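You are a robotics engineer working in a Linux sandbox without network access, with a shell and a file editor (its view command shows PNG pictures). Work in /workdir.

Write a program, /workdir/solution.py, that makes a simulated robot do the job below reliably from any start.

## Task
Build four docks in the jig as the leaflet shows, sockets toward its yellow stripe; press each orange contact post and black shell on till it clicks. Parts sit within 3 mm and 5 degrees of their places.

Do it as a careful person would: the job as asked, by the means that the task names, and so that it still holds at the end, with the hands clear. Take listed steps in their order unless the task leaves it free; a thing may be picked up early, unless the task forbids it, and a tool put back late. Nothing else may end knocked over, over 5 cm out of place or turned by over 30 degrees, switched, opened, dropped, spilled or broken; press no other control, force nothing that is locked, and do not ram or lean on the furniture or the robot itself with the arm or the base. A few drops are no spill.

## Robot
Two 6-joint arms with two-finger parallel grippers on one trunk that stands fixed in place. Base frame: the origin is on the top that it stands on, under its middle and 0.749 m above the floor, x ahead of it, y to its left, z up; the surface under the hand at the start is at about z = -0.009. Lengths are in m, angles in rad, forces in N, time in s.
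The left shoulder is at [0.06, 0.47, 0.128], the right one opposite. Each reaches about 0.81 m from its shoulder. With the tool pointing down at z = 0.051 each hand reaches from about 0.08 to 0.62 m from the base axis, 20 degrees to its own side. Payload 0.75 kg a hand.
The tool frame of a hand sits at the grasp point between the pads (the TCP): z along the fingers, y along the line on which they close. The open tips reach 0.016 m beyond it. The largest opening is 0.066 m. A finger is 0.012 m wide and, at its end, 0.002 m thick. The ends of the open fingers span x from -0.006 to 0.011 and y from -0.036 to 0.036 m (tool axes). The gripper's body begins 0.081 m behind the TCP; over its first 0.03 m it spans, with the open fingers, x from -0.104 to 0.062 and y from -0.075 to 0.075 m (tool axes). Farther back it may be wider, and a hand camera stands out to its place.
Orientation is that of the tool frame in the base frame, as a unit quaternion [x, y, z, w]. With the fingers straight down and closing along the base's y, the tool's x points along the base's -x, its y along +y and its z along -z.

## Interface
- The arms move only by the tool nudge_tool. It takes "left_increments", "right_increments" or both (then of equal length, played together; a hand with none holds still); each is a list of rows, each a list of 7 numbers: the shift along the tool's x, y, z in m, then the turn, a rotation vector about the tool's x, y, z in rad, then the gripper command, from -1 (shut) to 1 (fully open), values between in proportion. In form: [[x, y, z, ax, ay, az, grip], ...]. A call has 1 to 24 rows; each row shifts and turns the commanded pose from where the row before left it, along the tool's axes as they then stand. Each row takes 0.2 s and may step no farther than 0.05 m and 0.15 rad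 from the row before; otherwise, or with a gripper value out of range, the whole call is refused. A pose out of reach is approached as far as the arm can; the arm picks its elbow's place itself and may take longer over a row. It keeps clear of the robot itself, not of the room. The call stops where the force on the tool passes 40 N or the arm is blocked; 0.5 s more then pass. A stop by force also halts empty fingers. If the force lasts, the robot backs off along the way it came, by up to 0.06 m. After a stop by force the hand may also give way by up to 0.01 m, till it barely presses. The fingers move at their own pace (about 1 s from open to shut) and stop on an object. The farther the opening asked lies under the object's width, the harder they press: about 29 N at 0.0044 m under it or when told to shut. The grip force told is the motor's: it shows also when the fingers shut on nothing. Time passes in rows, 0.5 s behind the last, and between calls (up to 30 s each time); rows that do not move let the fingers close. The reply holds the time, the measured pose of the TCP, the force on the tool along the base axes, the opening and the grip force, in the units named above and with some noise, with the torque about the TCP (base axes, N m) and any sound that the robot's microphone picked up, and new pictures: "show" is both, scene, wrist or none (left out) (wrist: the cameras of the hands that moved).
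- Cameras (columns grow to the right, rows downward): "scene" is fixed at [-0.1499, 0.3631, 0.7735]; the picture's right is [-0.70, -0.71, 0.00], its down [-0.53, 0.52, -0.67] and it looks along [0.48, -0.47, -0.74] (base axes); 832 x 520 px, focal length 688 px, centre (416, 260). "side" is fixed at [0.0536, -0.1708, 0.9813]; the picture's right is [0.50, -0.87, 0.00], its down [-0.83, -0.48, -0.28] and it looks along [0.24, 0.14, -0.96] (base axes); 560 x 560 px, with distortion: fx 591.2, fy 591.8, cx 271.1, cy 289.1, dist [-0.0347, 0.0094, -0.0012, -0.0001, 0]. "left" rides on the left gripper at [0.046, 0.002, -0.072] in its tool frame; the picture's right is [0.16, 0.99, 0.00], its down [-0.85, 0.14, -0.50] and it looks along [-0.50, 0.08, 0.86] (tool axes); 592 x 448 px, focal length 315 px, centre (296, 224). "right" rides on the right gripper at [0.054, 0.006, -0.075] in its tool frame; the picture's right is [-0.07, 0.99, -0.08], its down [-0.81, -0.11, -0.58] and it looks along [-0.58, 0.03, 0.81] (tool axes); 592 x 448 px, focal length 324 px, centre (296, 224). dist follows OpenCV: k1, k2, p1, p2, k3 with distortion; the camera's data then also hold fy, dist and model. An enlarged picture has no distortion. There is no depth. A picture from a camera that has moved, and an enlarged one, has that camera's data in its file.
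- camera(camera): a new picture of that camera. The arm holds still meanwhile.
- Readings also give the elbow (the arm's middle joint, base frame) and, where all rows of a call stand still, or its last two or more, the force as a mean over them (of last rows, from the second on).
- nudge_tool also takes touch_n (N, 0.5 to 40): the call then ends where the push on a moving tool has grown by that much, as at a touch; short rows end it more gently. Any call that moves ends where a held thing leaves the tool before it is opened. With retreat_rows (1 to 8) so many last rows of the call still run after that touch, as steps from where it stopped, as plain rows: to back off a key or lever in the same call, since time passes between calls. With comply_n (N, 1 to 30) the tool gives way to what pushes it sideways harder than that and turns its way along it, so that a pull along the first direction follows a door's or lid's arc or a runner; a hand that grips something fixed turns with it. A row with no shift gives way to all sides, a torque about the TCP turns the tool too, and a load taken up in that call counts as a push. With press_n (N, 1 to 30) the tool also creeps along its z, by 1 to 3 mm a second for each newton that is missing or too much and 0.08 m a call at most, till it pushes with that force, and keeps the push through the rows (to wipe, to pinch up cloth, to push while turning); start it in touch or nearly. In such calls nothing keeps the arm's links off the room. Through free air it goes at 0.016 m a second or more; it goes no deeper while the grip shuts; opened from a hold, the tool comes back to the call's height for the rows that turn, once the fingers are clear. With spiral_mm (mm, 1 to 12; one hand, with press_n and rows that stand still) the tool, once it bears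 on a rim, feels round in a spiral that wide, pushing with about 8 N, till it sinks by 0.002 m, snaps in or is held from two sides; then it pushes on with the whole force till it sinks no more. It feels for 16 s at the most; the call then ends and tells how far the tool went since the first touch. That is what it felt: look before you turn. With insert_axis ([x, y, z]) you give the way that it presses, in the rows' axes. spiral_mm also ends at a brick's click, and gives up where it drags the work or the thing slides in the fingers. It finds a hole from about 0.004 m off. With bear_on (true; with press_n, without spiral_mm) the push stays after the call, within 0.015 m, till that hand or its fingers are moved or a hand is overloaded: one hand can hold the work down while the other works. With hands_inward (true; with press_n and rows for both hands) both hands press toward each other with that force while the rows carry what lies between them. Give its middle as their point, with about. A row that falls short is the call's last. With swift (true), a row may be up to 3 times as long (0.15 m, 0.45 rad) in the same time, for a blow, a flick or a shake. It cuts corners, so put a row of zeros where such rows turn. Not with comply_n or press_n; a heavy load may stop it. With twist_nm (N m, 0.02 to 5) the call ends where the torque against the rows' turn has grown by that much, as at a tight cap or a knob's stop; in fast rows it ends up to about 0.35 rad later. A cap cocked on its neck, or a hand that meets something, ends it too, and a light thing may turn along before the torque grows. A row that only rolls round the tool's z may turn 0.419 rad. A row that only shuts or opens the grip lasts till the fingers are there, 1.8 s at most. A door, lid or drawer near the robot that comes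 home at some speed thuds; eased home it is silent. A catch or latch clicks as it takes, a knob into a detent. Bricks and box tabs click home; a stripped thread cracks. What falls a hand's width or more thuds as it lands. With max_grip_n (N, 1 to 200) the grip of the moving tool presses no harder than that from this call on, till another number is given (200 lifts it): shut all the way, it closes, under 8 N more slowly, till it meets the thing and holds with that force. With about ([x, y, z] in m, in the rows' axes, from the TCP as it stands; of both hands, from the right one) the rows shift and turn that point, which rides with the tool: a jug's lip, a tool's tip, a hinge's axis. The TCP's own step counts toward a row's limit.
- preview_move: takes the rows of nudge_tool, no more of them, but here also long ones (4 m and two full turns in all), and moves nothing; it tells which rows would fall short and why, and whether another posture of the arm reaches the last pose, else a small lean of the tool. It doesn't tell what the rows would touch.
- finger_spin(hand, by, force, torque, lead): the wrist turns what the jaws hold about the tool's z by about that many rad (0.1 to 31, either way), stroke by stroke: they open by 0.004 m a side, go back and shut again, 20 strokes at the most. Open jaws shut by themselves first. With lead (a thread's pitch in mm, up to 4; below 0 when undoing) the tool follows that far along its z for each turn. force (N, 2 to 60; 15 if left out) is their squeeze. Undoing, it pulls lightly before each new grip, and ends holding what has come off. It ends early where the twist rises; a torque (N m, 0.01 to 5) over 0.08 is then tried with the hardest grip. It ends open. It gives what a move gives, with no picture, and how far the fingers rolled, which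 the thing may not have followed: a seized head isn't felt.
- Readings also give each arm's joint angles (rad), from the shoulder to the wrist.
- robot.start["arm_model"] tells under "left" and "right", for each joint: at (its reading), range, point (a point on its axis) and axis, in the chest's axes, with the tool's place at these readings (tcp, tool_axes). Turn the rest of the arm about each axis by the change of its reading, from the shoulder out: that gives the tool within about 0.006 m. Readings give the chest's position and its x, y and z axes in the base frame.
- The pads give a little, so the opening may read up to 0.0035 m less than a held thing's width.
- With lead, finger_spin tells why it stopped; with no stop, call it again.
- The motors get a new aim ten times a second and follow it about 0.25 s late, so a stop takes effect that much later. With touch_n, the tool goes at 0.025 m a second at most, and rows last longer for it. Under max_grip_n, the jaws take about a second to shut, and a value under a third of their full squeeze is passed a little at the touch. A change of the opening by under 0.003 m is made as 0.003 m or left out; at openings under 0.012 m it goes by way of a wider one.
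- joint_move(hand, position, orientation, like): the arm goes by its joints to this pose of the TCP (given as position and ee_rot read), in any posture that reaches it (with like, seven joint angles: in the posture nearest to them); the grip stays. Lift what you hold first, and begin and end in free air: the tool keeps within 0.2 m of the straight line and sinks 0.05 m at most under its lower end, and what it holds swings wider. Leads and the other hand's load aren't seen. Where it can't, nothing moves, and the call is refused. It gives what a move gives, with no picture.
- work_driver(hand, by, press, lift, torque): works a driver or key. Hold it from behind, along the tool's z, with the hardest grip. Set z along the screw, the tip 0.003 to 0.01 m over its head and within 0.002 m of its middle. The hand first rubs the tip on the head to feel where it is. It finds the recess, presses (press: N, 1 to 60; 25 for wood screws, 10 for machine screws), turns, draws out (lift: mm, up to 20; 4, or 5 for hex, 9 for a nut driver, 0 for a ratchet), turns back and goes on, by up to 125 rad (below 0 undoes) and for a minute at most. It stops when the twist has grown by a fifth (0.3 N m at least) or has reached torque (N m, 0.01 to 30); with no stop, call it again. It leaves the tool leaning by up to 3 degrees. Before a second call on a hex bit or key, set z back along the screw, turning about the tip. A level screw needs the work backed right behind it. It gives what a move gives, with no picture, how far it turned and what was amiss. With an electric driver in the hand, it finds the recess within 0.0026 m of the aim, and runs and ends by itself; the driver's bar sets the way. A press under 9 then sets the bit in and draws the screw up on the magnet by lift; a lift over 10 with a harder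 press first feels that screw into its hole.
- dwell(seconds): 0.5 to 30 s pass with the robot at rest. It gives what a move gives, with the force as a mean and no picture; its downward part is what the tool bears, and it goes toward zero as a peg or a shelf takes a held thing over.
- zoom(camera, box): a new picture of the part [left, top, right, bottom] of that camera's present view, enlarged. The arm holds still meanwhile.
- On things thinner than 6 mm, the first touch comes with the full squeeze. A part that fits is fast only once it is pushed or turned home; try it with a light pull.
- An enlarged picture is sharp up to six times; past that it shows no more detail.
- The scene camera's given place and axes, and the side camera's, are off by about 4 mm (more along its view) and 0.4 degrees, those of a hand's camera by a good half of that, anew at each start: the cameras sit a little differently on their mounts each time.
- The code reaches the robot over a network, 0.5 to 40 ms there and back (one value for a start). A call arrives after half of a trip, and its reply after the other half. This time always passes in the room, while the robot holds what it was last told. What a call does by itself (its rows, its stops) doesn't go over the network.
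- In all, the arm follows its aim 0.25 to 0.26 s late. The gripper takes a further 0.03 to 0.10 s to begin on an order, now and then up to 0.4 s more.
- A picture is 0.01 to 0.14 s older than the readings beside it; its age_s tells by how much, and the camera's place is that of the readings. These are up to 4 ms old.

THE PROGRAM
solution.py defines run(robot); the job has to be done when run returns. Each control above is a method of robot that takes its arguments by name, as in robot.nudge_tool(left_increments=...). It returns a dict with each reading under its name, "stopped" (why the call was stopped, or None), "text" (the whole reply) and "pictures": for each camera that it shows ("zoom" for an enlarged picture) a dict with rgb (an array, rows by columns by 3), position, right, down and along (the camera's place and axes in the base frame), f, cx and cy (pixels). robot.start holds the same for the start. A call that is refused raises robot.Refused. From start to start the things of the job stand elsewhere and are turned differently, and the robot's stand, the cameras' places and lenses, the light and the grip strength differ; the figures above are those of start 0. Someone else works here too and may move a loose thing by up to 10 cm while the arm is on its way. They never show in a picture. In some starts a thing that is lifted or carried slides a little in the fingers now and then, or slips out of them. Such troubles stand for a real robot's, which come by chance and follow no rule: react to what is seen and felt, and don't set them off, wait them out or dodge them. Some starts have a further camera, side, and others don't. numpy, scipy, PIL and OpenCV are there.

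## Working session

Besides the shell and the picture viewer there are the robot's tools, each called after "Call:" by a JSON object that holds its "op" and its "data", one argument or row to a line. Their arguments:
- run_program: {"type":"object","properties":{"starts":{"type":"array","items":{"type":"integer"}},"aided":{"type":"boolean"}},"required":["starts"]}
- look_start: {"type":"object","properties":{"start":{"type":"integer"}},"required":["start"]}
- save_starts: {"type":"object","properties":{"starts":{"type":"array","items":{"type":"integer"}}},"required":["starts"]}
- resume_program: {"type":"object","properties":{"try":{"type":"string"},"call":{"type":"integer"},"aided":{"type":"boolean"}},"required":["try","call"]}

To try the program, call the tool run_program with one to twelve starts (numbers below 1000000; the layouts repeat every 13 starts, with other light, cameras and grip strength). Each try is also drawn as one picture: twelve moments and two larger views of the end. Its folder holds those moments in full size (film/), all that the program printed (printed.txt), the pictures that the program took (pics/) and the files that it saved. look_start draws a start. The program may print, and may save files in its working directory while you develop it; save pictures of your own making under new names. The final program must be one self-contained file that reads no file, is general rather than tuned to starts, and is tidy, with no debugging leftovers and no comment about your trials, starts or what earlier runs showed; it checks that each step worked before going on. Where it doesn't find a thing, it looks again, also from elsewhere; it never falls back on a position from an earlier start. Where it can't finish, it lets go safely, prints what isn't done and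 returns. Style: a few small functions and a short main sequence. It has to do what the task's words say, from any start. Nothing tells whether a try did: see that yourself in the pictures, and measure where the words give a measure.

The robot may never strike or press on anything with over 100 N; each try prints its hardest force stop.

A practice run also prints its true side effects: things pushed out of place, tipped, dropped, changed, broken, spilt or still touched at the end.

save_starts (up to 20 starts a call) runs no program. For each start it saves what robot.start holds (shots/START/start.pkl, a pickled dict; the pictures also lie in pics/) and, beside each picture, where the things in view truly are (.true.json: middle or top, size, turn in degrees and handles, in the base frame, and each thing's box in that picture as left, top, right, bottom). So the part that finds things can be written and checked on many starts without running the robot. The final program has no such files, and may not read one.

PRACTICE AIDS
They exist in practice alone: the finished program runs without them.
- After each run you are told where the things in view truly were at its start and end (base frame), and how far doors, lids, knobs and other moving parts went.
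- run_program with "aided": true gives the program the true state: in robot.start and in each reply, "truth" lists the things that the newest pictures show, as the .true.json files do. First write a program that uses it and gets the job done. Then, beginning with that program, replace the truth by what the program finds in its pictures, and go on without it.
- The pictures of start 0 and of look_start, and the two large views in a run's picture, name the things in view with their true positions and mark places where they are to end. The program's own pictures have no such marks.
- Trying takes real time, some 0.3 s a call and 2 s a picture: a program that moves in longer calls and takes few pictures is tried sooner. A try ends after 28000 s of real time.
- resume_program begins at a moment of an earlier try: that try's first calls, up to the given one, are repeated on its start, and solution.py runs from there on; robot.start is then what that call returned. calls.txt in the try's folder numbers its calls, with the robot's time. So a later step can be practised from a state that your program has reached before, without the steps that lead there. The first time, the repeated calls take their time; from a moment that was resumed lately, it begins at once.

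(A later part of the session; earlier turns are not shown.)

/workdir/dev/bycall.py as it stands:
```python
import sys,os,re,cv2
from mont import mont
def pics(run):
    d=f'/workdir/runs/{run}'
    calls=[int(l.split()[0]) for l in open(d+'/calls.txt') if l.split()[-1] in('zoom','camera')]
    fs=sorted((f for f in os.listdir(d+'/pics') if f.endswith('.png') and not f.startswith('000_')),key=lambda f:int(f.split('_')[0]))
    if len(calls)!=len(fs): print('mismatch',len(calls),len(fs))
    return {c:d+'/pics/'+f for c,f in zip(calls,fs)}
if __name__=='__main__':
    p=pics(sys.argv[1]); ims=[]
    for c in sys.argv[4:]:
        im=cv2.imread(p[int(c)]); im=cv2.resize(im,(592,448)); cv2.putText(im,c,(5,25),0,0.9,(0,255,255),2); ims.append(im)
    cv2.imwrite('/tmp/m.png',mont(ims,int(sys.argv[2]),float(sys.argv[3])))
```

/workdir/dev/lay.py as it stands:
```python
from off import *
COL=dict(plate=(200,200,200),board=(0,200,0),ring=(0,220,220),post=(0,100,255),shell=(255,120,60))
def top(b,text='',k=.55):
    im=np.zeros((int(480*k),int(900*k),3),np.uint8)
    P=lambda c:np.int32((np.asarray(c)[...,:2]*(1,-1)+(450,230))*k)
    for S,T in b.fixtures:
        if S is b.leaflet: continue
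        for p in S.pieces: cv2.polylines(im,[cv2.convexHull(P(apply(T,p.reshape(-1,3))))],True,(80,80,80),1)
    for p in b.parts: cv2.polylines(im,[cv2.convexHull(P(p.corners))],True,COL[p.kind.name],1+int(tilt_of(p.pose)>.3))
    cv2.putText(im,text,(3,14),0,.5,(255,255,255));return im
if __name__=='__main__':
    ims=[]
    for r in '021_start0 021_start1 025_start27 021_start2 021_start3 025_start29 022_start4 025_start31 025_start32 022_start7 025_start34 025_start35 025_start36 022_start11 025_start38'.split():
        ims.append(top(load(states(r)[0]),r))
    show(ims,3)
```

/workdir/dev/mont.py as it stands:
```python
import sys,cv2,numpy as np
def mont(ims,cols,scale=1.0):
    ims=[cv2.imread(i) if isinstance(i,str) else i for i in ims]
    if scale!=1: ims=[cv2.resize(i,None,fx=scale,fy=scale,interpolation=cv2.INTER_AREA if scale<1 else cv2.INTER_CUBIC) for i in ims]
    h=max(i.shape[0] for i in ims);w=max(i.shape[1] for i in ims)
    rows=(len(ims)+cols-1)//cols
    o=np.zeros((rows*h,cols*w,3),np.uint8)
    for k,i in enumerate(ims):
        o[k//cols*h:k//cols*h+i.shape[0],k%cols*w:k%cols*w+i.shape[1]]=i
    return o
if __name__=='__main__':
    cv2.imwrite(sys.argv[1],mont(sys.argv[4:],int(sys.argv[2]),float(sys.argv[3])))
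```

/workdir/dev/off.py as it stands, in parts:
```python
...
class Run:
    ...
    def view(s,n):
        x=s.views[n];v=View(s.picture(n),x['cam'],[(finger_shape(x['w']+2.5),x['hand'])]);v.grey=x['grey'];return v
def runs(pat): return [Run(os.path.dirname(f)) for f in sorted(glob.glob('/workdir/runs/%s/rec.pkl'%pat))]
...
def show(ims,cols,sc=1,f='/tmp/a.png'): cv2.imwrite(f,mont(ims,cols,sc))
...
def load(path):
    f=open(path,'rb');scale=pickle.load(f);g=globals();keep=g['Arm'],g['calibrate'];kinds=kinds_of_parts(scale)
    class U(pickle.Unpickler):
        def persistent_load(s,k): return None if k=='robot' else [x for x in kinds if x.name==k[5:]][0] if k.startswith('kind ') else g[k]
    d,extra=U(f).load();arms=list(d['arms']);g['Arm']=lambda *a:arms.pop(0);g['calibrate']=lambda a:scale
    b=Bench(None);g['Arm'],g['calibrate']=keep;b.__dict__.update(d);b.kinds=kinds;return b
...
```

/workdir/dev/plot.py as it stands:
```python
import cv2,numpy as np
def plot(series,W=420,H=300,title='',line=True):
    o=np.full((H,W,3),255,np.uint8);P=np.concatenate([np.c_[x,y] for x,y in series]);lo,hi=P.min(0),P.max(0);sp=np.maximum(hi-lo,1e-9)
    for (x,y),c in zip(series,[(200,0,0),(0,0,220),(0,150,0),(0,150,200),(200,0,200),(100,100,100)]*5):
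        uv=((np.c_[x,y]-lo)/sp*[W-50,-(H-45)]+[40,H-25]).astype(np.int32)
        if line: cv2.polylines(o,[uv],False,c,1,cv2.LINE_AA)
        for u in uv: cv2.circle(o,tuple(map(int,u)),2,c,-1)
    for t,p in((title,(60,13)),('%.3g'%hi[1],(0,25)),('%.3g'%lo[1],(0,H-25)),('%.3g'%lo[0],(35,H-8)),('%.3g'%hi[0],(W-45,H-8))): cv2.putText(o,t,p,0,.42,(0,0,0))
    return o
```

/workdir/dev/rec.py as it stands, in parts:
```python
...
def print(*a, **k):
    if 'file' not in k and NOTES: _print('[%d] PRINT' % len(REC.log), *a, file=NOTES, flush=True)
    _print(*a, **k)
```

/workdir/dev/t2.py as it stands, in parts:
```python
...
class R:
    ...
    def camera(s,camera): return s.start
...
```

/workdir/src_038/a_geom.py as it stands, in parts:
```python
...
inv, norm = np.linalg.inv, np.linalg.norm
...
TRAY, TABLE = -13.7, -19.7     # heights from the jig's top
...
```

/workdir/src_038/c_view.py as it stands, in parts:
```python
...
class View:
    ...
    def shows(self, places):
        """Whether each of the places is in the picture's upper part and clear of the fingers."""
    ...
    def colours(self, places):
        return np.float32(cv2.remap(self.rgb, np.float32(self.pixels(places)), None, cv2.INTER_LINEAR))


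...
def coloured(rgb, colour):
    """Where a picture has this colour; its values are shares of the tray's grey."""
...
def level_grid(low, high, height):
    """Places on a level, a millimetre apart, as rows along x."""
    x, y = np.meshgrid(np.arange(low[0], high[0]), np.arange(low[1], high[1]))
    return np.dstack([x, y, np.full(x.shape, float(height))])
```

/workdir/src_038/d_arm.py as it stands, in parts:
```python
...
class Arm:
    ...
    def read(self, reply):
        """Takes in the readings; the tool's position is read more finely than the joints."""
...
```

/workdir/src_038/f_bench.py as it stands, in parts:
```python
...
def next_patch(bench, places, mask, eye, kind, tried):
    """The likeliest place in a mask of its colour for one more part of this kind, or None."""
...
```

```bash
cd /workdir/dev; md5sum ../solution.py; sed -n 58,90p off.py; cat syn.py; for r in 028_start107 026_start42 025_start29; do echo $r; grep -E "PLAN shell|CHECKPOINT shell" ../runs/$r/notes.txt | cut -c1-175; done
```

```text
9259cba74315582e637cc5eeece88170  ../solution.py
    def __init__(s,start): s.start=start
def load(path):
    f=open(path,'rb');scale=pickle.load(f);g=globals();keep=g['Arm'],g['calibrate'];kinds=kinds_of_parts(scale)
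    class U(pickle.Unpickler):
        def persistent_load(s,k): return None if k=='robot' else [x for x in kinds if x.name==k[5:]][0] if k.startswith('kind ') else g[k]
    d,extra=U(f).load();arms=list(d['arms']);g['Arm']=lambda *a:arms.pop(0);g['calibrate']=lambda a:scale
    b=Bench(None);g['Arm'],g['calibrate']=keep;b.__dict__.update(d);b.kinds=kinds;return b
def states(run): return sorted(glob.glob('/workdir/runs/%s/state_*.pkl'%run),key=lambda f:int(f.split('_')[-1][:-4]))
import os; os.environ['OMP_NUM_THREADS']=os.environ['OPENBLAS_NUM_THREADS']='1'
exec(open('off.py').read())
import warnings; warnings.filterwarnings('ignore')
from lay import top
R='021_start0 025_start27 021_start2 025_start29 022_start4 025_start31 025_start32 022_start7 025_start34 025_start35 025_start36 022_start11 025_start38'.split()
def layout(seed):
    g=np.random.default_rng(seed); pick=lambda:load(states(R[g.integers(13)])[0])
    b=pick(); J=shift(g.uniform(160,285),g.uniform(-75,45),inv(b.arms[0].base)[2,3])@turn(z=g.uniform(-105,-77)*DEG)
    D=inv(J)@inv(b.arms[0].base)
    for a in b.arms:
        a.base=D@a.base; a.trim=np.eye(4); a.angles=a.aim=a.chain.angles(a.rest()); a.opening=a.width=66
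    b.busy=None; b.loose=[]; b.tried=[]
    def free(p,fix=True): return all(gap(p.kind.shape,p.pose,*t)>.3 for t in b.around(p.middle,90)+(b.fixtures if fix else b.fixtures[:1]))
    def drop(kind,x,y,lie):
        T=turn(z=g.uniform(0,6.3))@lie; c=apply(T,kind.shape.corners)
        return Part(kind,shift(x-c[:,0].mean(),y-c[:,1].mean(),b.floor((x,y))-c[:,2].min())@T)
    for k in (0,1,4,2):
        while True:
            o=pick(); ps=[Part(b.kinds[k],pose(p.pose[:3,:3],p.pose[:3,3]*b.scale/o.scale)) for p in o.loose if p.kind.name==b.kinds[k].name]
            if k in (0,4): ps=[drop(p.kind,*(p.middle[:2]+g.normal(0,6,2)),np.eye(4)) for p in ps]
            if len(ps)==4 and all(free(p,k in (0,4)) for p in ps) and all(gap(p.kind.shape,p.pose,q.kind.shape,q.pose)>.3 for p,q in itertools.combinations(ps,2)): break
        b.loose+=ps
    for k in range(4):
        while True:
            x,y=42.6*k+24+g.normal(0,25),87+g.normal(0,18)
            far=k==3 and g.random()<.45
            if far: x,y=g.uniform(180,230),g.uniform(-95,-25)
            p=drop(b.kinds[3],x,y,turn(x=90*DEG) if far or g.random()<.55 else np.eye(4))
            if free(p): break
        b.loose.append(p)
    return b
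def _follow(s,path,learn=True): s.angles=s.aim=path[-1]; s.width=s.opening or s.width
Arm.follow=_follow
Arm.jump=lambda s,h:_follow(s,[s.chain.angles(h)])
def _grip(s,o,force=200): s.opening=o; s.width=o or CUR[0].grip.width
Arm.grip=_grip
def _push(s,f): s.clicked|=f>0
Arm.push=_push
Arm.look=lambda *a:None
def scan(bench,arm,target,distance,reach,yaw=0.):
    bench.face(arm,np.r_[target[:2],TRAY],distance,yaw)
    bench.loose+=[p for p in ALL if p not in bench.loose and not any(q.kind is p.kind and norm(q.middle-p.middle)<3 for d in bench.docks for q in d)]
track=lambda *a,**k:True
refit=lambda *a,**k:True
sight_nest=lambda *a,**k:None
def _see(s): s.part.pose=s.arm.hand@s.held
Hold.see=_see
_lg=Hold.let_go
def lg(s):
    try: _lg(s)
    finally: s.part.pose=s.goal
Hold.let_go=lg
CUR=[None,None];_plan=plan
def plan(bench,parts,nest):
    key=(nest,len(bench.tried),[p.pose.tobytes() for p in bench.parts])
    if CUR[1]!=key:
        t=time.process_time(); CUR[0]=m=_plan(bench,parts,nest); CUR[1]=key; COST.append((m.cost,m.part.kind.name,time.process_time()-t))
        if V: print('PLAN',m.part.kind.name,nest,'%.1f'%m.cost,m.arm.name,pp(m.part.pose),'grip',pp(m.grip.hand),'to',pp(m.goal),m.opening-m.grip.width,flush=True)
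    return CUR[0]
V=os.environ.get('V')
class Stuck(Exception): pass
_la=look_again
def look_again(bench,nest):
    N[0]+=1
    if N[0]>3: raise Stuck
    _la(bench,nest)
if __name__=='__main__':
  for seed in eval(sys.argv[1]):
    b=layout(seed); ALL=list(b.loose); COST=[]; N=[0]; t=time.process_time(); ok=True
    if V: cv2.imwrite('/tmp/a.png',top(b,str(seed),1.2))
    try:
        for nest in building_order(b): build_dock(b,nest)
        for nest in range(4): b.attempt(review,nest)
        b.attempt(Bench.park)
    except Stuck: ok=False
    ok=ok and all(len(d)==5 for d in b.docks)
    print('seed',seed,'OK' if ok else 'FAIL',pp(inv(b.arms[0].base)),'moves',len(COST),'worst',['%.0f %s'%c[:2] for c in sorted(COST)[-3:]],'cpu %.0f'%(time.process_time()-t),flush=True)
028_start107
[271] CHECKPOINT shell nest 0 [4, 4, 4, 4, 4]
[271] PLAN shell 0 7.65 right (206.1 13.9 -13.9 | 0.0 -0.0 103.8) grip (0.0 0.0 15.2 | 0.0 0.0 -90.0) to (-106.3 0.0 2.5 | 0.0 0.0 0.0) spare 14 cpu 1.4 lag [-0. 10. -5. -2. -
[279] PLAN shell 0 7.65 right (206.4 13.9 -13.9 | 0.0 -0.0 103.7) grip (0.0 0.0 15.2 | 0.0 0.0 -90.0) to (-106.3 0.0 2.5 | 0.0 0.0 0.0) spare 14 cpu 1.4 lag [ 1.  8. -5. -2.  
[560] CHECKPOINT shell nest 3 [4, 4, 4, 4, 4]
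[560] PLAN shell 3 4.54 right (296.4 9.4 -13.9 | 0.0 0.0 39.9) grip (0.0 0.0 15.2 | 0.0 0.0 -90.0) to (106.3 0.0 2.5 | 0.0 0.0 0.0) spare 14 cpu 1.1 lag [ 2.  6.  2. -1. -6.  
[563] PLAN shell 3 4.57 right (204.5 127.0 -13.9 | 0.0 0.0 -22.6) grip (0.0 0.0 15.2 | 0.0 0.0 -90.0) to (106.3 0.0 2.5 | 0.0 0.0 0.0) spare 14 cpu 0.9 lag [ 3.  7.  1. -1. -4
[802] CHECKPOINT shell nest 2 [4, 4, 4, 4, 3]
[802] PLAN shell 2 5.00 right (280.7 94.4 -13.9 | -0.0 0.0 -51.6) grip (0.0 0.0 15.2 | 0.0 0.0 -90.0) to (35.4 0.0 2.5 | 0.0 0.0 0.0) spare 14 cpu 0.4 lag [ 1.  6. -4.  0.  1.
[806] PLAN shell 2 5.00 right (280.6 94.5 -13.9 | -0.0 0.0 -51.6) grip (0.0 0.0 15.2 | 0.0 0.0 -90.0) to (35.4 0.0 2.5 | 0.0 0.0 0.0) spare 14 cpu 0.4 lag [ 2.  7. -4.  0.  1.
[1074] CHECKPOINT shell nest 1 [4, 4, 4, 4, 3]
[1102] PLAN shell 1 5.69 right (296.5 9.7 -13.9 | 0.0 0.0 39.9) grip (0.0 0.0 15.2 | 0.0 0.0 -90.0) to (-35.4 0.0 2.5 | 0.0 0.0 0.0) spare 14 cpu 0.4 lag [  1.  14. -11.  -2. 
[1105] PLAN shell 1 5.69 right (296.5 9.6 -13.9 | 0.0 -0.0 40.0) grip (0.0 0.0 15.2 | 0.0 0.0 -90.0) to (-35.4 0.0 2.5 | 0.0 0.0 0.0) spare 14 cpu 0.4 lag [ 1. 12. -9. -2.  3.
026_start42
[253] CHECKPOINT shell nest 0 [4, 4, 4, 4, 4]
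[253] PLAN shell 0 7.00 right (206.1 14.0 -13.9 | -0.0 -0.0 103.7) grip (0.0 0.0 15.2 | 0.0 0.0 -90.0) to (-106.3 0.0 2.5 | 0.0 0.0 0.0) spare 14 cpu 0.8 lag [ 0. 10. -4. -1. 
[261] PLAN shell 0 7.00 right (206.1 14.1 -13.9 | 0.0 -0.0 103.6) grip (0.0 0.0 15.2 | 0.0 0.0 -90.0) to (-106.3 0.0 2.5 | 0.0 0.0 0.0) spare 14 cpu 0.8 lag [ 1.  8. -4. -1. -
[522] CHECKPOINT shell nest 3 [4, 4, 4, 4, 4]
[522] PLAN shell 3 3.87 right (296.7 9.3 -13.9 | -0.0 0.0 39.8) grip (0.0 0.0 15.2 | 0.0 0.0 -90.0) to (106.3 0.0 2.5 | 0.0 0.0 0.0) spare 14 cpu 0.6 lag [-3.  6. -2. -3. -2. 
[525] PLAN shell 3 3.90 right (205.3 127.3 -13.9 | -0.0 -0.0 -22.6) grip (0.0 0.0 15.2 | 0.0 0.0 -90.0) to (106.3 0.0 2.5 | 0.0 0.0 0.0) spare 14 cpu 0.4 lag [-3.  7. -3. -2. 
[787] CHECKPOINT shell nest 2 [4, 4, 4, 4, 3]
[787] PLAN shell 2 4.99 right (280.9 95.0 -13.9 | -0.0 0.0 -51.7) grip (0.0 0.0 15.2 | 0.0 0.0 -90.0) to (35.4 0.0 2.5 | 0.0 0.0 0.0) spare 14 cpu 0.3 lag [-1.  9. -5. -0. -1.
[792] PLAN shell 2 4.99 right (281.0 95.1 -13.9 | 0.0 0.0 -51.7) grip (0.0 0.0 15.2 | 0.0 0.0 -90.0) to (35.4 0.0 2.5 | 0.0 0.0 0.0) spare 14 cpu 0.3 lag [-1. 10. -6. -0. -1. 
[1075] CHECKPOINT shell nest 1 [4, 4, 4, 4, 3]
[1103] PLAN shell 1 5.70 right (296.9 9.4 -13.9 | -0.0 0.0 39.9) grip (0.0 0.0 15.2 | 0.0 0.0 -90.0) to (-35.4 0.0 2.5 | 0.0 0.0 0.0) spare 14 cpu 0.2 lag [ 1.  9. -5.  2. -1.
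[1106] PLAN shell 1 5.70 right (296.8 9.5 -13.9 | -0.0 0.0 39.8) grip (0.0 0.0 15.2 | 0.0 0.0 -90.0) to (-35.4 0.0 2.5 | 0.0 0.0 0.0) spare 14 cpu 0.2 lag [ 2.  9. -5.  1. -1.
025_start29
[291] CHECKPOINT shell nest 0 [4, 4, 4, 4, 4]
[291] PLAN shell 0 7.68 right (206.0 13.2 -13.9 | 0.0 -0.0 103.8) grip (0.0 0.0 15.2 | 0.0 0.0 -90.0) to (-106.4 0.0 2.5 | 0.0 0.0 0.0) spare 14 cpu 0.7 lag [ 3.  9. -3. -4. -
[300] PLAN shell 0 7.68 right (206.5 13.7 -13.9 | 0.0 -0.0 103.7) grip (0.0 0.0 15.2 | 0.0 0.0 -90.0) to (-106.4 0.0 2.5 | 0.0 0.0 0.0) spare 14 cpu 0.7 lag [ 1.  7. -2. -4. -
[626] CHECKPOINT shell nest 3 [4, 4, 4, 4, 4]
[626] PLAN shell 3 3.86 right (296.4 8.8 -13.9 | 0.0 -0.0 40.0) grip (0.0 0.0 15.2 | 0.0 0.0 -90.0) to (106.4 0.0 2.5 | 0.0 0.0 0.0) spare 14 cpu 0.6 lag [-3. 12. -8.  2. -1. 
[629] PLAN shell 3 3.89 right (204.4 126.4 -13.9 | -0.0 0.0 -22.5) grip (0.0 0.0 15.2 | 0.0 0.0 -90.0) to (106.4 0.0 2.5 | 0.0 0.0 0.0) spare 14 cpu 0.4 lag [-3. 14. -9.  2. -
[920] CHECKPOINT shell nest 2 [4, 4, 4, 4, 3]
[920] PLAN shell 2 5.01 right (280.5 94.0 -13.9 | -0.0 0.0 -51.5) grip (0.0 0.0 15.2 | 0.0 0.0 -90.0) to (35.5 0.0 2.5 | 0.0 0.0 0.0) spare 14 cpu 0.3 lag [ 1.  6. -5.  2.  3.
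[925] PLAN shell 2 5.01 right (280.4 94.0 -13.9 | -0.0 0.0 -51.7) grip (0.0 0.0 15.2 | 0.0 0.0 -90.0) to (35.5 0.0 2.5 | 0.0 0.0 0.0) spare 14 cpu 0.3 lag [-1.  7. -6.  2.  5.
[1222] CHECKPOINT shell nest 1 [4, 4, 4, 4, 3]
[1251] PLAN shell 1 5.73 right (296.4 8.8 -13.9 | -0.0 0.0 39.5) grip (0.0 0.0 15.2 | 0.0 0.0 -90.0) to (-35.5 0.0 2.5 | 0.0 0.0 0.0) spare 14 cpu 0.2 lag [-2. 10. -0. -1. -5.
[1254] PLAN shell 1 5.73 right (296.4 8.9 -13.9 | 0.0 0.0 39.8) grip (0.0 0.0 15.2 | 0.0 0.0 -90.0) to (-35.5 0.0 2.5 | 0.0 0.0 0.0) spare 14 cpu 0.2 lag [-2.  8. -2. -1. -2. 
```

```bash
cd /workdir/dev; python bycall.py 038_start302 3 0.8 1296 1307 1308 1310 1312 1318 1377 1378 1383
```

```text
(no output)
```

View /tmp/m.png

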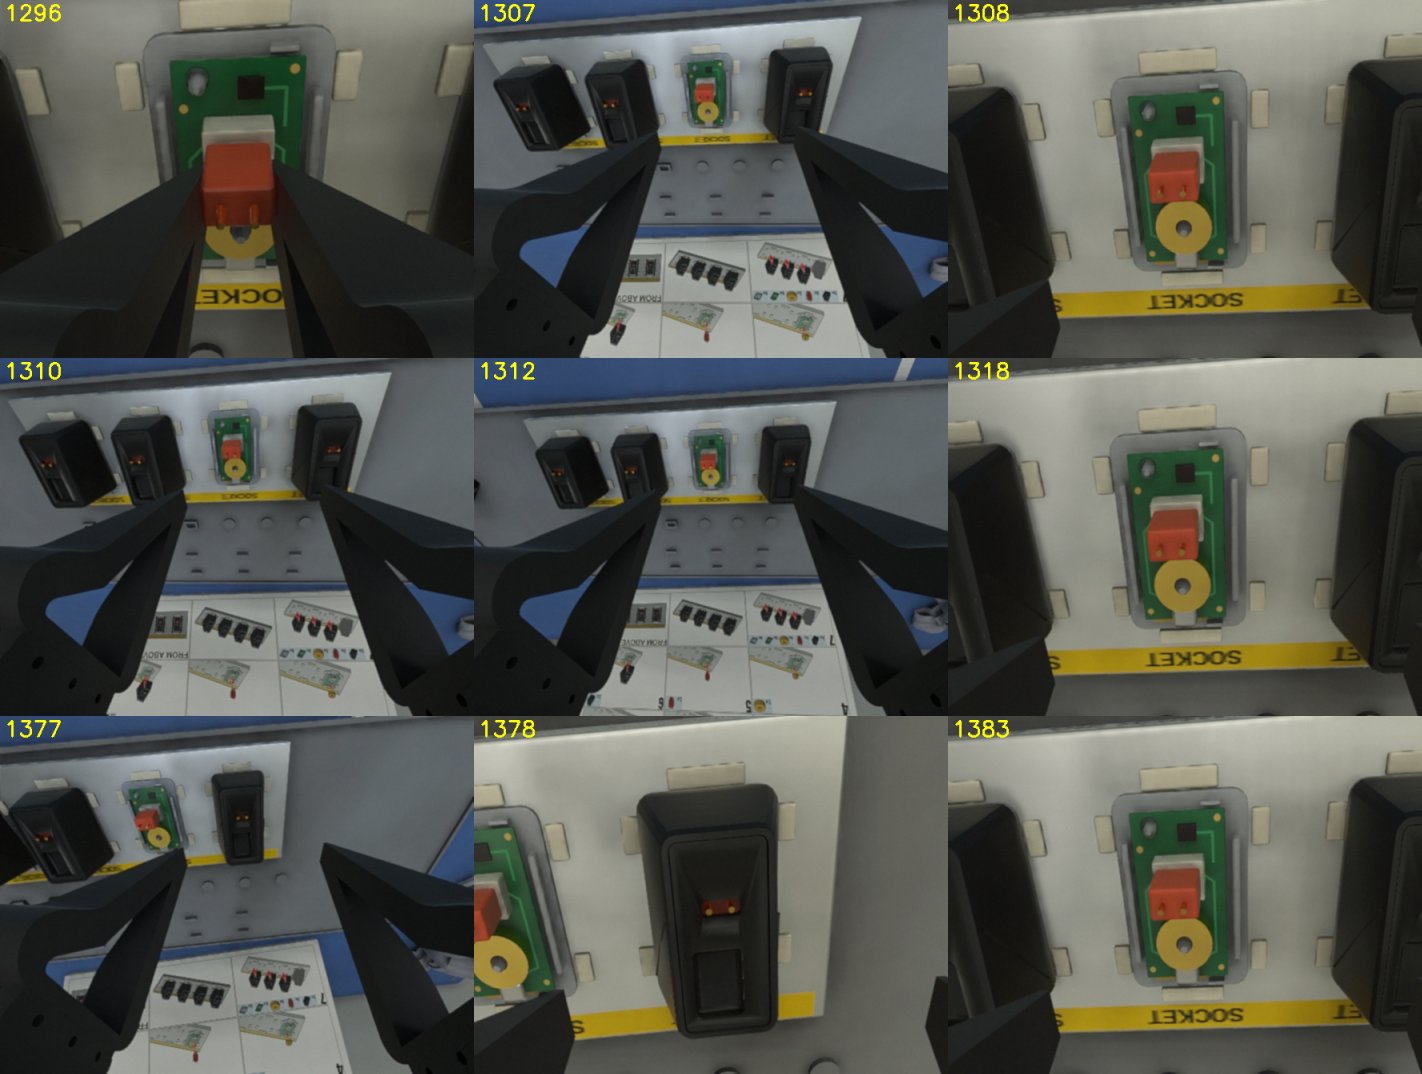

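```bash
cd /workdir/dev; awk -F'[][]' '($2>=560 && $2<=564) || ($2>=1074 && $2<=1105)' ../runs/028_start107/notes.txt | cut -c1-140; python - <<'E'
exec(open('off.py').read())
import json
r=runs('028_start107')[0]
print([(n,r.log[n-1][0]) for n in range(560,565)])
ims=[cv2.imread(r.files[n]) for n in r.files if 560<n<565]
from bycall import pics
P=pics('038_start302')
sel=[]
for c,f in P.items():
    j=json.load(open(f[:-4]+'.json'))
    p=np.array(j['position']);a=np.array(j['along'])
    if 'right' in f.split('/')[-1] and p[1]<-0.24 and c>100: sel.append(c); print(c,p.round(3),[k for k in range(c+1,c+12) if all(x in P for x in range(c,k+1))])
show(ims,2)
E
```

```text
[560] CHECKPOINT shell nest 3 [4, 4, 4, 4, 4]
[560] PLAN shell 3 4.54 right (296.4 9.4 -13.9 | 0.0 0.0 39.9) grip (0.0 0.0 15.2 | 0.0 0.0 -90.0) to (106.3 0.0 2.5 | 0.0 0.0 0.0) spare 14
[563] PLAN shell 3 4.57 right (204.5 127.0 -13.9 | 0.0 0.0 -22.6) grip (0.0 0.0 15.2 | 0.0 0.0 -90.0) to (106.3 0.0 2.5 | 0.0 0.0 0.0) spare
[1074] CHECKPOINT shell nest 1 [4, 4, 4, 4, 3]
[1102]   identify shell (297.3 10.4 -16.9 | 0.2 0.2 39.9) 0.85 ok
[1102] PLAN shell 1 5.69 right (296.5 9.7 -13.9 | 0.0 0.0 39.9) grip (0.0 0.0 15.2 | 0.0 0.0 -90.0) to (-35.4 0.0 2.5 | 0.0 0.0 0.0) spare 1
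[1105]   identify shell (296.6 10.3 -15.9 | 0.8 -0.1 40.0) 0.90 ok
[1105] PLAN shell 1 5.69 right (296.5 9.6 -13.9 | 0.0 -0.0 40.0) grip (0.0 0.0 15.2 | 0.0 0.0 -90.0) to (-35.4 0.0 2.5 | 0.0 0.0 0.0) spare 
[(560, 'nudge_tool'), (561, 'nudge_tool'), (562, 'nudge_tool'), (563, 'camera'), (564, 'nudge_tool')]
105 [ 0.23 -0.26  0.28] [106, 107, 108]
576 [ 0.15 -0.28  0.19] []
893 [ 0.23 -0.29  0.19] [894]
```

View /tmp/a.png

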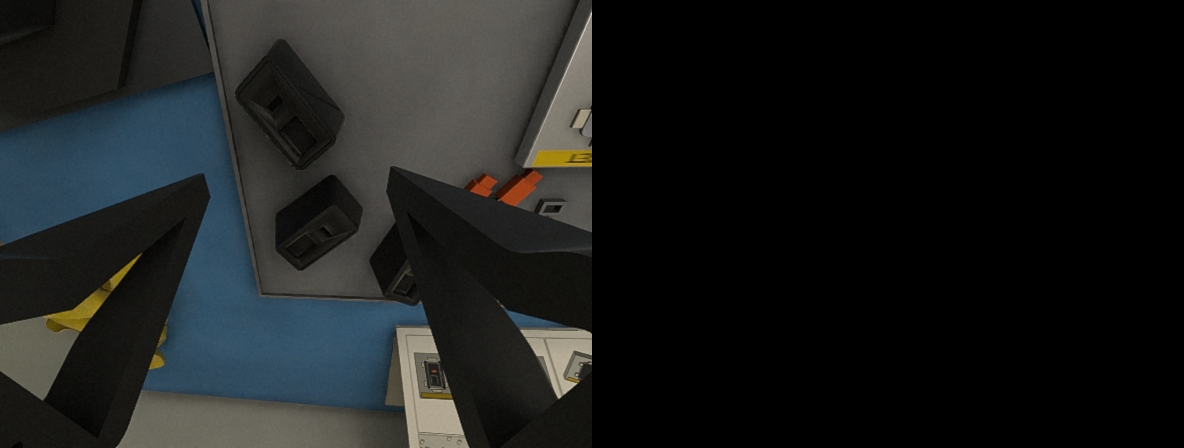

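```bash
cd /workdir/dev; grep -n -A16 "^def coloured" ../src/c_view.py; grep -n -A8 "^def blot" ../src/*.py; python - <<'E'
exec(open('off.py').read())
r=runs('028_start107')[0]; b=load('/workdir/runs/028_start107/state_560.pkl')
v=r.view(563); tray=level_grid((-320, 60), (320, 180), TRAY)
print(v.grey, v.shows(tray).mean(), np.median(v.colours(tray)[v.shows(tray)],0))
kind=b.kinds[4]; target=np.array([296.4,9.4,TRAY]); reach=35+kind.shape.radius
b.loose=[p for p in b.loose if norm((p.middle-target)[:2])>20]
places=level_grid(target-reach-40,target+reach+40,TRAY+kind.patch[2]); ims=[np.uint8(v.colours(places))[...,::-1].copy()]
for grey in (v.grey,np.median(v.colours(tray)[v.shows(tray)],0)):
    mask=coloured(v.colours(places)/grey,kind.colour)&v.shows(places); ims.append(np.uint8(np.dstack([mask]*3))*255)
    print(next_patch(b,places,mask,v.camera[:3,3],kind,[]))
ims=[cv2.resize(i,(448,448)) for i in ims]
from bycall import pics
P=pics('038_start302')
ims+=[cv2.resize(cv2.imread(P[c]),(448,339)) for c in (105,106,107,108,576,893,894)]
show(ims,4,0.85)
E
```

```text
145:def coloured(rgb, colour):
146-    """Where a picture has this colour; its values are shares of the tray's grey."""
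147-    red, green, blue = np.moveaxis(rgb, -1, 0)
148-    return {"yellow": (np.minimum(red, green) > 1.35 * blue) & (green > 0.68 * red) & (red > 0.85 * green) & (red > 0.7),
149-            "green": (green > 1.3 * red) & (green > 1.2 * blue) & (green > 0.4),
150-            "orange": (red > 1.55 * green) & (red > 1.55 * blue) & (red > 0.6),
151-            "black": rgb.max(-1) < 0.55}[colour]
152-
153-
154-def level_grid(low, high, height):
155-    """Places on a level, a millimetre apart, as rows along x."""
156-    x, y = np.meshgrid(np.arange(low[0], high[0]), np.arange(low[1], high[1]))
157-    return np.dstack([x, y, np.full(x.shape, float(height))])
../src/c_view.py:139:def blot(mask, corners, margin):
../src/c_view.py-140-    """Clears a mask within these corners and a margin around them."""
../src/c_view.py-141-    hull = cv2.convexHull(np.int32(corners + 0.5))
../src/c_view.py-142-    cv2.polylines(cv2.fillConvexPoly(mask, hull, 0), [hull], True, 0, 2 * margin)
../src/c_view.py-143-
../src/c_view.py-144-
../src/c_view.py-145-def coloured(rgb, colour):
../src/c_view.py-146-    """Where a picture has this colour; its values are shares of the tray's grey."""
../src/c_view.py-147-    red, green, blue = np.moveaxis(rgb, -1, 0)
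[78. 76. 70.] 0.13036458333333334 [37.5 36.  34. ]
[295.63  13.63   4.3 ]
None
```

View /tmp/a.png

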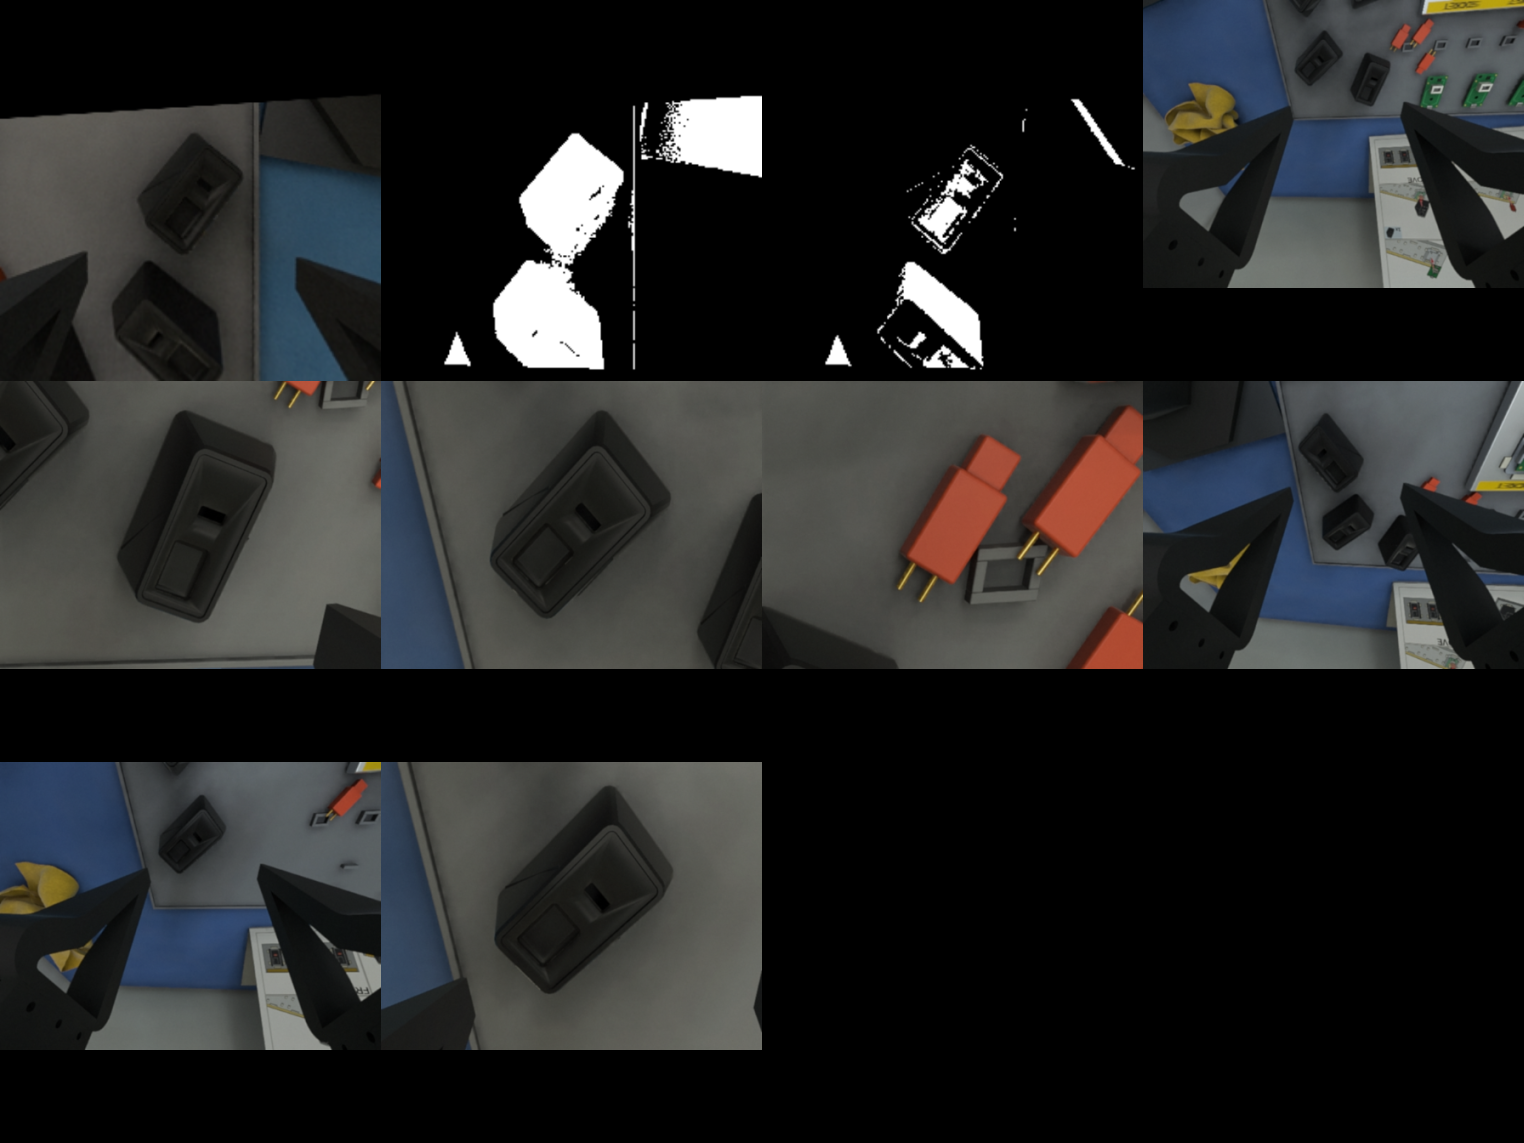

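```bash
cd /workdir/dev; python - <<'E'
import json,numpy as np
from bycall import pics
P=pics('038_start302')
out=[]
for c,f in P.items():
    j=json.load(open(f[:-4]+'.json'))
    p=np.array(j['position'])
    if 'zoom' not in f and 400<c<1170:
        z=[k for k in range(c+1,c+30) if all(x in P for x in range(c,k+1))]
        out.append('%d%s(%d,%d,%d)+%d'%(c,f.split('_')[-1][0],*(p*100),len(z)))
print(' '.join(out)); print(j.keys())
E
```

```text
412r(32,-12,18)+1 451r(29,2,18)+2 483r(27,-14,18)+1 509r(5,-12,18)+1 542r(5,-15,18)+1 576r(15,-28,19)+0 620l(32,17,18)+1 675r(33,-5,18)+1 707r(28,5,19)+1 743r(23,-14,18)+2 760r(17,-2,20)+1 763r(17,-2,20)+0 766r(23,-15,23)+4 772r(23,-14,18)+1 789r(17,-2,20)+1 792r(17,-3,20)+0 794r(23,-16,23)+2 798r(22,-18,18)+2 815r(17,-2,20)+1 818r(17,-2,20)+0 820r(23,-15,23)+2 824r(22,-16,18)+1 857r(5,-12,18)+1 893r(23,-29,18)+1 938l(38,23,18)+1 1000r(34,0,19)+1 1040l(29,6,19)+1 1076r(23,-14,18)+1 1098r(18,3,20)+1 1101r(18,4,20)+0 1104r(22,-15,23)+1 1107r(23,-14,18)+1 1125r(18,3,20)+1 1128r(18,4,20)+0 1131r(23,-15,23)+1 1134r(22,-18,18)+1 1154r(18,3,20)+1 1157r(18,4,20)+0 1160r(22,-15,23)+2 1164r(25,-12,18)+1
dict_keys(['position', 'right', 'down', 'along', 'f', 'cx', 'cy', 'age_s'])
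```

```bash
cd /workdir/dev; awk '$1>742 && $1<830 || $1>1075 && $1<1170' ../runs/038_start302/calls.txt | awk '{printf "%s%s ", $1, substr($4,1,1)} END{print ""}' | fold -w 220
```

```text
743c 744z 745z 746n 747n 748n 749n 750n 751n 752z 753n 754n 755j 756n 757n 758n 759n 760c 761z 762n 763c 764n 765n 766c 767z 768z 769z 770z 771n 772c 773z 774n 775n 776n 777n 778n 779n 780z 781n 782n 783j 784n 785n 786n 
787n 788n 789c 790z 791n 792c 793n 794c 795z 796z 797n 798c 799z 800z 801n 802n 803n 804n 805n 806z 807n 808n 809j 810n 811n 812n 813n 814n 815c 816z 817n 818c 819n 820c 821z 822z 823n 824c 825z 826n 827n 828n 829n 1076c
 1077z 1078n 1079n 1080n 1081n 1082n 1083n 1084z 1085n 1086n 1087z 1088n 1089n 1090n 1091j 1092n 1093n 1094n 1095n 1096n 1097n 1098c 1099z 1100n 1101c 1102n 1103n 1104c 1105z 1106n 1107c 1108z 1109n 1110n 1111n 1112n 111
3n 1114n 1115z 1116n 1117n 1118j 1119n 1120n 1121n 1122n 1123n 1124n 1125c 1126z 1127n 1128c 1129n 1130n 1131c 1132z 1133n 1134c 1135z 1136n 1137n 1138n 1139n 1140n 1141z 1142n 1143z 1144n 1145n 1146n 1147j 1148n 1149n 1
150n 1151n 1152n 1153n 1154c 1155z 1156n 1157c 1158n 1159n 1160c 1161z 1162z 1163n 1164c 1165z 1166n 1167n 1168n 1169z 
```

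```bash
cd /workdir/dev; python bycall.py 038_start302 4 0.62 743 752 766 767 768 769 770 780 806 1084 1087 1115 1143 1160 1161 1162
```

```text
(no output)
```

View /tmp/m.png

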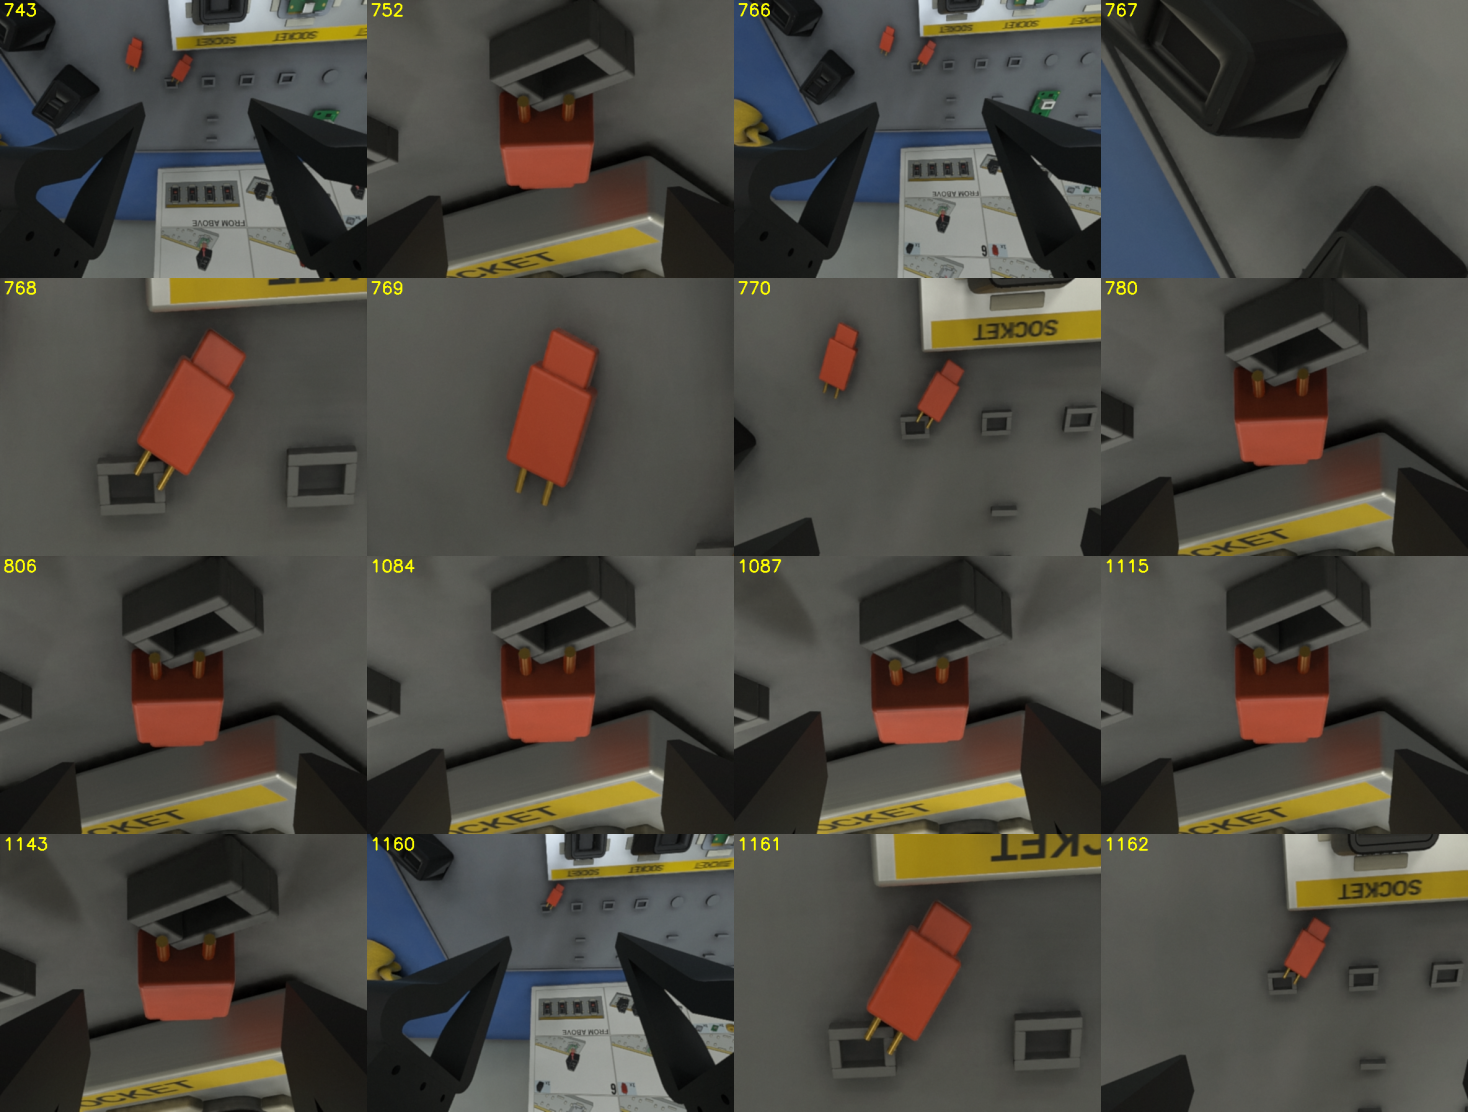

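```bash
cd /workdir/dev; sed -n 1,138p ../src/c_view.py
```

```text
# ---------------------------------------------------------------- pictures

class View:
    """A picture, the pose of the camera that took it, and the things known to be in its way."""

    def __init__(self, picture, camera, cover):
        self.rgb, self.camera, self.cover = picture["rgb"], camera, cover
        self.focal, self.centre = picture["f"], np.array([picture["cx"], picture["cy"]]) - 0.5
        self.size = np.array(self.rgb.shape[1::-1])
        self.tones = cv2.GaussianBlur(np.float32(255 * (self.rgb / 255) ** 0.7), (0, 0), 0.7)
        self.grain = max(1.0, 2.5 * np.median(norm(np.diff(self.tones[::4], axis=1), axis=2)) / 1.73)

    def pixels(self, points):
        local = apply(inv(self.camera), points)
        return local[..., :2] / np.maximum(local[..., 2:], 1) * self.focal + self.centre

    def on_level(self, pixel, height):
        ray = self.camera[:3, :3] @ np.r_[pixel - self.centre, self.focal]
        return self.camera[:3, 3] + ray * (height - self.camera[2, 3]) / ray[2]

    def per_mm(self, point):
        return self.focal / max(apply(inv(self.camera), point)[2], 30)

    def edges(self, shape, frame, cover):
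        """The shape's edge samples that are in sight: places, pixels, normals and lengths."""
        eye = self.camera[:3, 3]
        chosen = shape.showing(apply(inv(frame), eye))
        points = apply(frame, shape.points[chosen])
        pixels = self.pixels(points)
        seen = ((pixels > 3) & (pixels < self.size - 4)).all(1)
        for other, place in [*self.cover, *cover]:
            seen &= ~other.hides(apply(inv(place), eye), apply(inv(place), points + 2 * unit(eye - points)), 0.4)
        ways = (self.pixels(points + 0.1 * shape.ways[chosen] @ frame[:3, :3].T) - pixels)[seen] / 0.1
        weights = shape.weights[chosen][seen] * norm(ways, axis=1) / self.per_mm(apply(frame, shape.middle))
        return points[seen], pixels[seen], unit(ways[:, ::-1]) * (1, -1), weights

    def steps(self, pixels, normals, reach):
        """The strongest steps in tone along each normal: their offsets and how much each counts."""
        offsets = np.arange(-reach - 1.5, reach + 1.6, 0.5)
        lines = np.float32(pixels[:, None] + offsets[:, None] * normals[:, None])
        aside = np.float32(normals[:, None, ::-1] * (1, -1))
        tones = sum(cv2.remap(self.tones, lines + by * aside, None, cv2.INTER_CUBIC, borderMode=cv2.BORDER_REPLICATE)
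                    for by in (-1.5, 0, 1.5)) / 3
        slope = norm(tones[:, 2:] - tones[:, :-2], axis=2) / 1.73
        before, here, after = slope[:, :-2], slope[:, 1:-1], slope[:, 2:]
        shading = cv2.erode(slope, np.ones((1, 15)))[:, 1:-1]
        strength = np.where((here > before) & (here >= after), here - shading, 0)
        offsets = offsets[2:-2] + np.clip((before - after) / np.minimum(before - 2 * here + after, -1e-6), -1, 1) / 4
        best = np.argsort(-strength, 1)[:, :4]
        offsets, strength = (np.take_along_axis(values, best, 1) for values in (offsets, strength))
        clear = strength ** 3 / (strength ** 3 + self.grain ** 3)
        return offsets, clear * np.sqrt(strength / (strength[:, :1] + 1e-6))

    def fit(self, shape, guess, reach, doubt, cover=(), pivot=None):
        """The pose near the guess at which the shape's edges lie on the picture's, and the share that do.

        Edges are sought within reach (mm). The doubt says how far the guess may be shifted and turned
        in the pivot's frame; without a pivot, that is a level frame at the shape's middle. Edges behind
        the cover count half.
        """
        frame = pivot = shift(*apply(guess, shape.middle)) if pivot is None else pivot
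        own, axes = inv(pivot) @ guess, np.kron(np.eye(2), pivot[:3, :3]) / doubt
        prior = axes @ axes.T
        per_mm = self.per_mm(apply(guess, shape.middle))
        finest = max(3.0, 0.4 * per_mm)
        for radius in np.geomspace(max(reach * per_mm, finest), finest, 4):
            points, pixels, normals, weights = self.edges(shape, frame @ own, cover)
            if len(points) < 15:
                return guess, 0.5
            offsets, counts = self.steps(pixels, normals, radius)
            local = apply(inv(self.camera), points)
            pull = np.c_[normals, -(normals * local[:, :2]).sum(1) / local[:, 2]] * self.focal / local[:, 2:]
            pull = pull @ self.camera[:3, :3].T
            rates, step, back = np.c_[pull, np.cross(points - frame[:3, 3], pull)], np.zeros(6), between(frame, pivot)
            for spread in np.geomspace(radius / 2, radius / 5, 6):
                likely = counts * np.exp(-0.5 * ((offsets - (rates @ step)[:, None]) / spread) ** 2)
                weighted = rates.T * weights / (likely.sum(1) + 0.25) / (2 * spread) ** 2
                step = np.linalg.solve((weighted * likely.sum(1)) @ rates + prior,
                                       weighted @ (likely * offsets).sum(1) + prior @ back)
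            frame = moved(frame, step)
        near = counts * (abs(offsets - (rates @ step)[:, None]) < 0.5 * finest)
        whole = max(weights.sum(), self.edges(shape, frame @ own, ())[3].sum()) if cover else weights.sum()
        return frame @ own, 0.5 + (np.minimum(1, 1.5 * near.max(1)) - 0.5) @ weights / whole

    def search(self, shape, guesses, reach, cover=()):
        """The guesses, each slid level by up to reach (mm) to where it matches best, the best first."""
        per_mm = self.per_mm(apply(guesses[0], shape.middle))
        cell = max(1.0, per_mm * min(0.6, shape.radius / 35))
        small = cv2.resize(self.tones, None, fx=1 / cell, fy=1 / cell, interpolation=cv2.INTER_AREA)
        slope = (cv2.Sobel(small, -1, 1, 0) + 1j * cv2.Sobel(small, -1, 0, 1)) / 8
        field = (slope ** 2).mean(2) / ((abs(slope) ** 2).mean(2) + (1.5 * self.grain) ** 2)
        span = int(reach * per_mm / cell) + 1
        field = np.pad(cv2.GaussianBlur(np.dstack([field.real, field.imag]), (0, 0), 0.8), ((span,) * 2, (span,) * 2, (0, 0)))
        windows = np.lib.stride_tricks.sliding_window_view(field, (2 * span + 1,) * 2, (0, 1))
        found = []
        for guess in guesses:
            _, pixels, normals, weights = (values[::2] for values in self.edges(shape, guess, cover))
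            columns, rows = np.minimum((pixels + 0.5) / cell, np.array(small.shape[1::-1]) - 1).astype(int).T
            wanted = np.c_[normals[:, 0] ** 2 - normals[:, 1] ** 2, 2 * normals.prod(1)] * weights[:, None]
            match = np.tensordot(np.float32(wanted), windows[rows, columns], 2) / (weights.sum() + 10)
            best = np.array(np.unravel_index(match.argmax(), match.shape))[::-1]
            middle = apply(guess, shape.middle)
            slide = self.on_level(self.pixels(middle) + (best - span) * cell, middle[2]) - middle
            found.append((-match.max(), len(found), shift(*slide) @ guess))
        return [frame for _, _, frame in sorted(found)]

    def find(self, shape, guesses, reach, doubt, cover=(), tries=3):
        """The best fit that starts from any of the guesses, or beside the best; the first one wins a tie."""
        def best_from(starts, reach):
            return best_of(self.fit(shape, start, reach, doubt, cover) for start in starts)
        found, score = best_from(self.search(shape, guesses, reach, cover)[:tries], 1.5)
        if score < 0.45:
            return found, score
        farther, down = 0.035 * (apply(found, shape.middle) - self.camera[:3, 3]), self.camera[:3, 1]
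        hops = [shift(*farther * far + down * low) @ found for far in (0, -1, 1) for low in (0, -1, 1)]
        kept, hopped = best_from(guesses[:1], 0.7), best_from(hops[:1 if shape.radius > 100 else 9], 0.7)
        return hopped if hopped[1] > kept[1] + 0.02 else kept

    def shows(self, places):
        """Whether each of the places is in the picture's upper part and clear of the fingers."""
        clear = np.zeros(self.size[::-1], np.uint8)
        clear[1:self.size[1] * 5 // 9, 1:-1] = 1
        fingers, hand = self.cover[0]
        for finger in fingers.pieces:
            blot(clear, self.pixels(apply(hand, finger.reshape(-1, 3))), 10)
        columns, rows = np.moveaxis(np.clip(self.pixels(places), 0, self.size - 1).astype(int), -1, 0)
        return clear[rows, columns] > 0

    def colours(self, places):
        return np.float32(cv2.remap(self.rgb, np.float32(self.pixels(places)), None, cv2.INTER_LINEAR))


def best_of(fits):
    return max(fits, key=lambda fitted: fitted[1])
```

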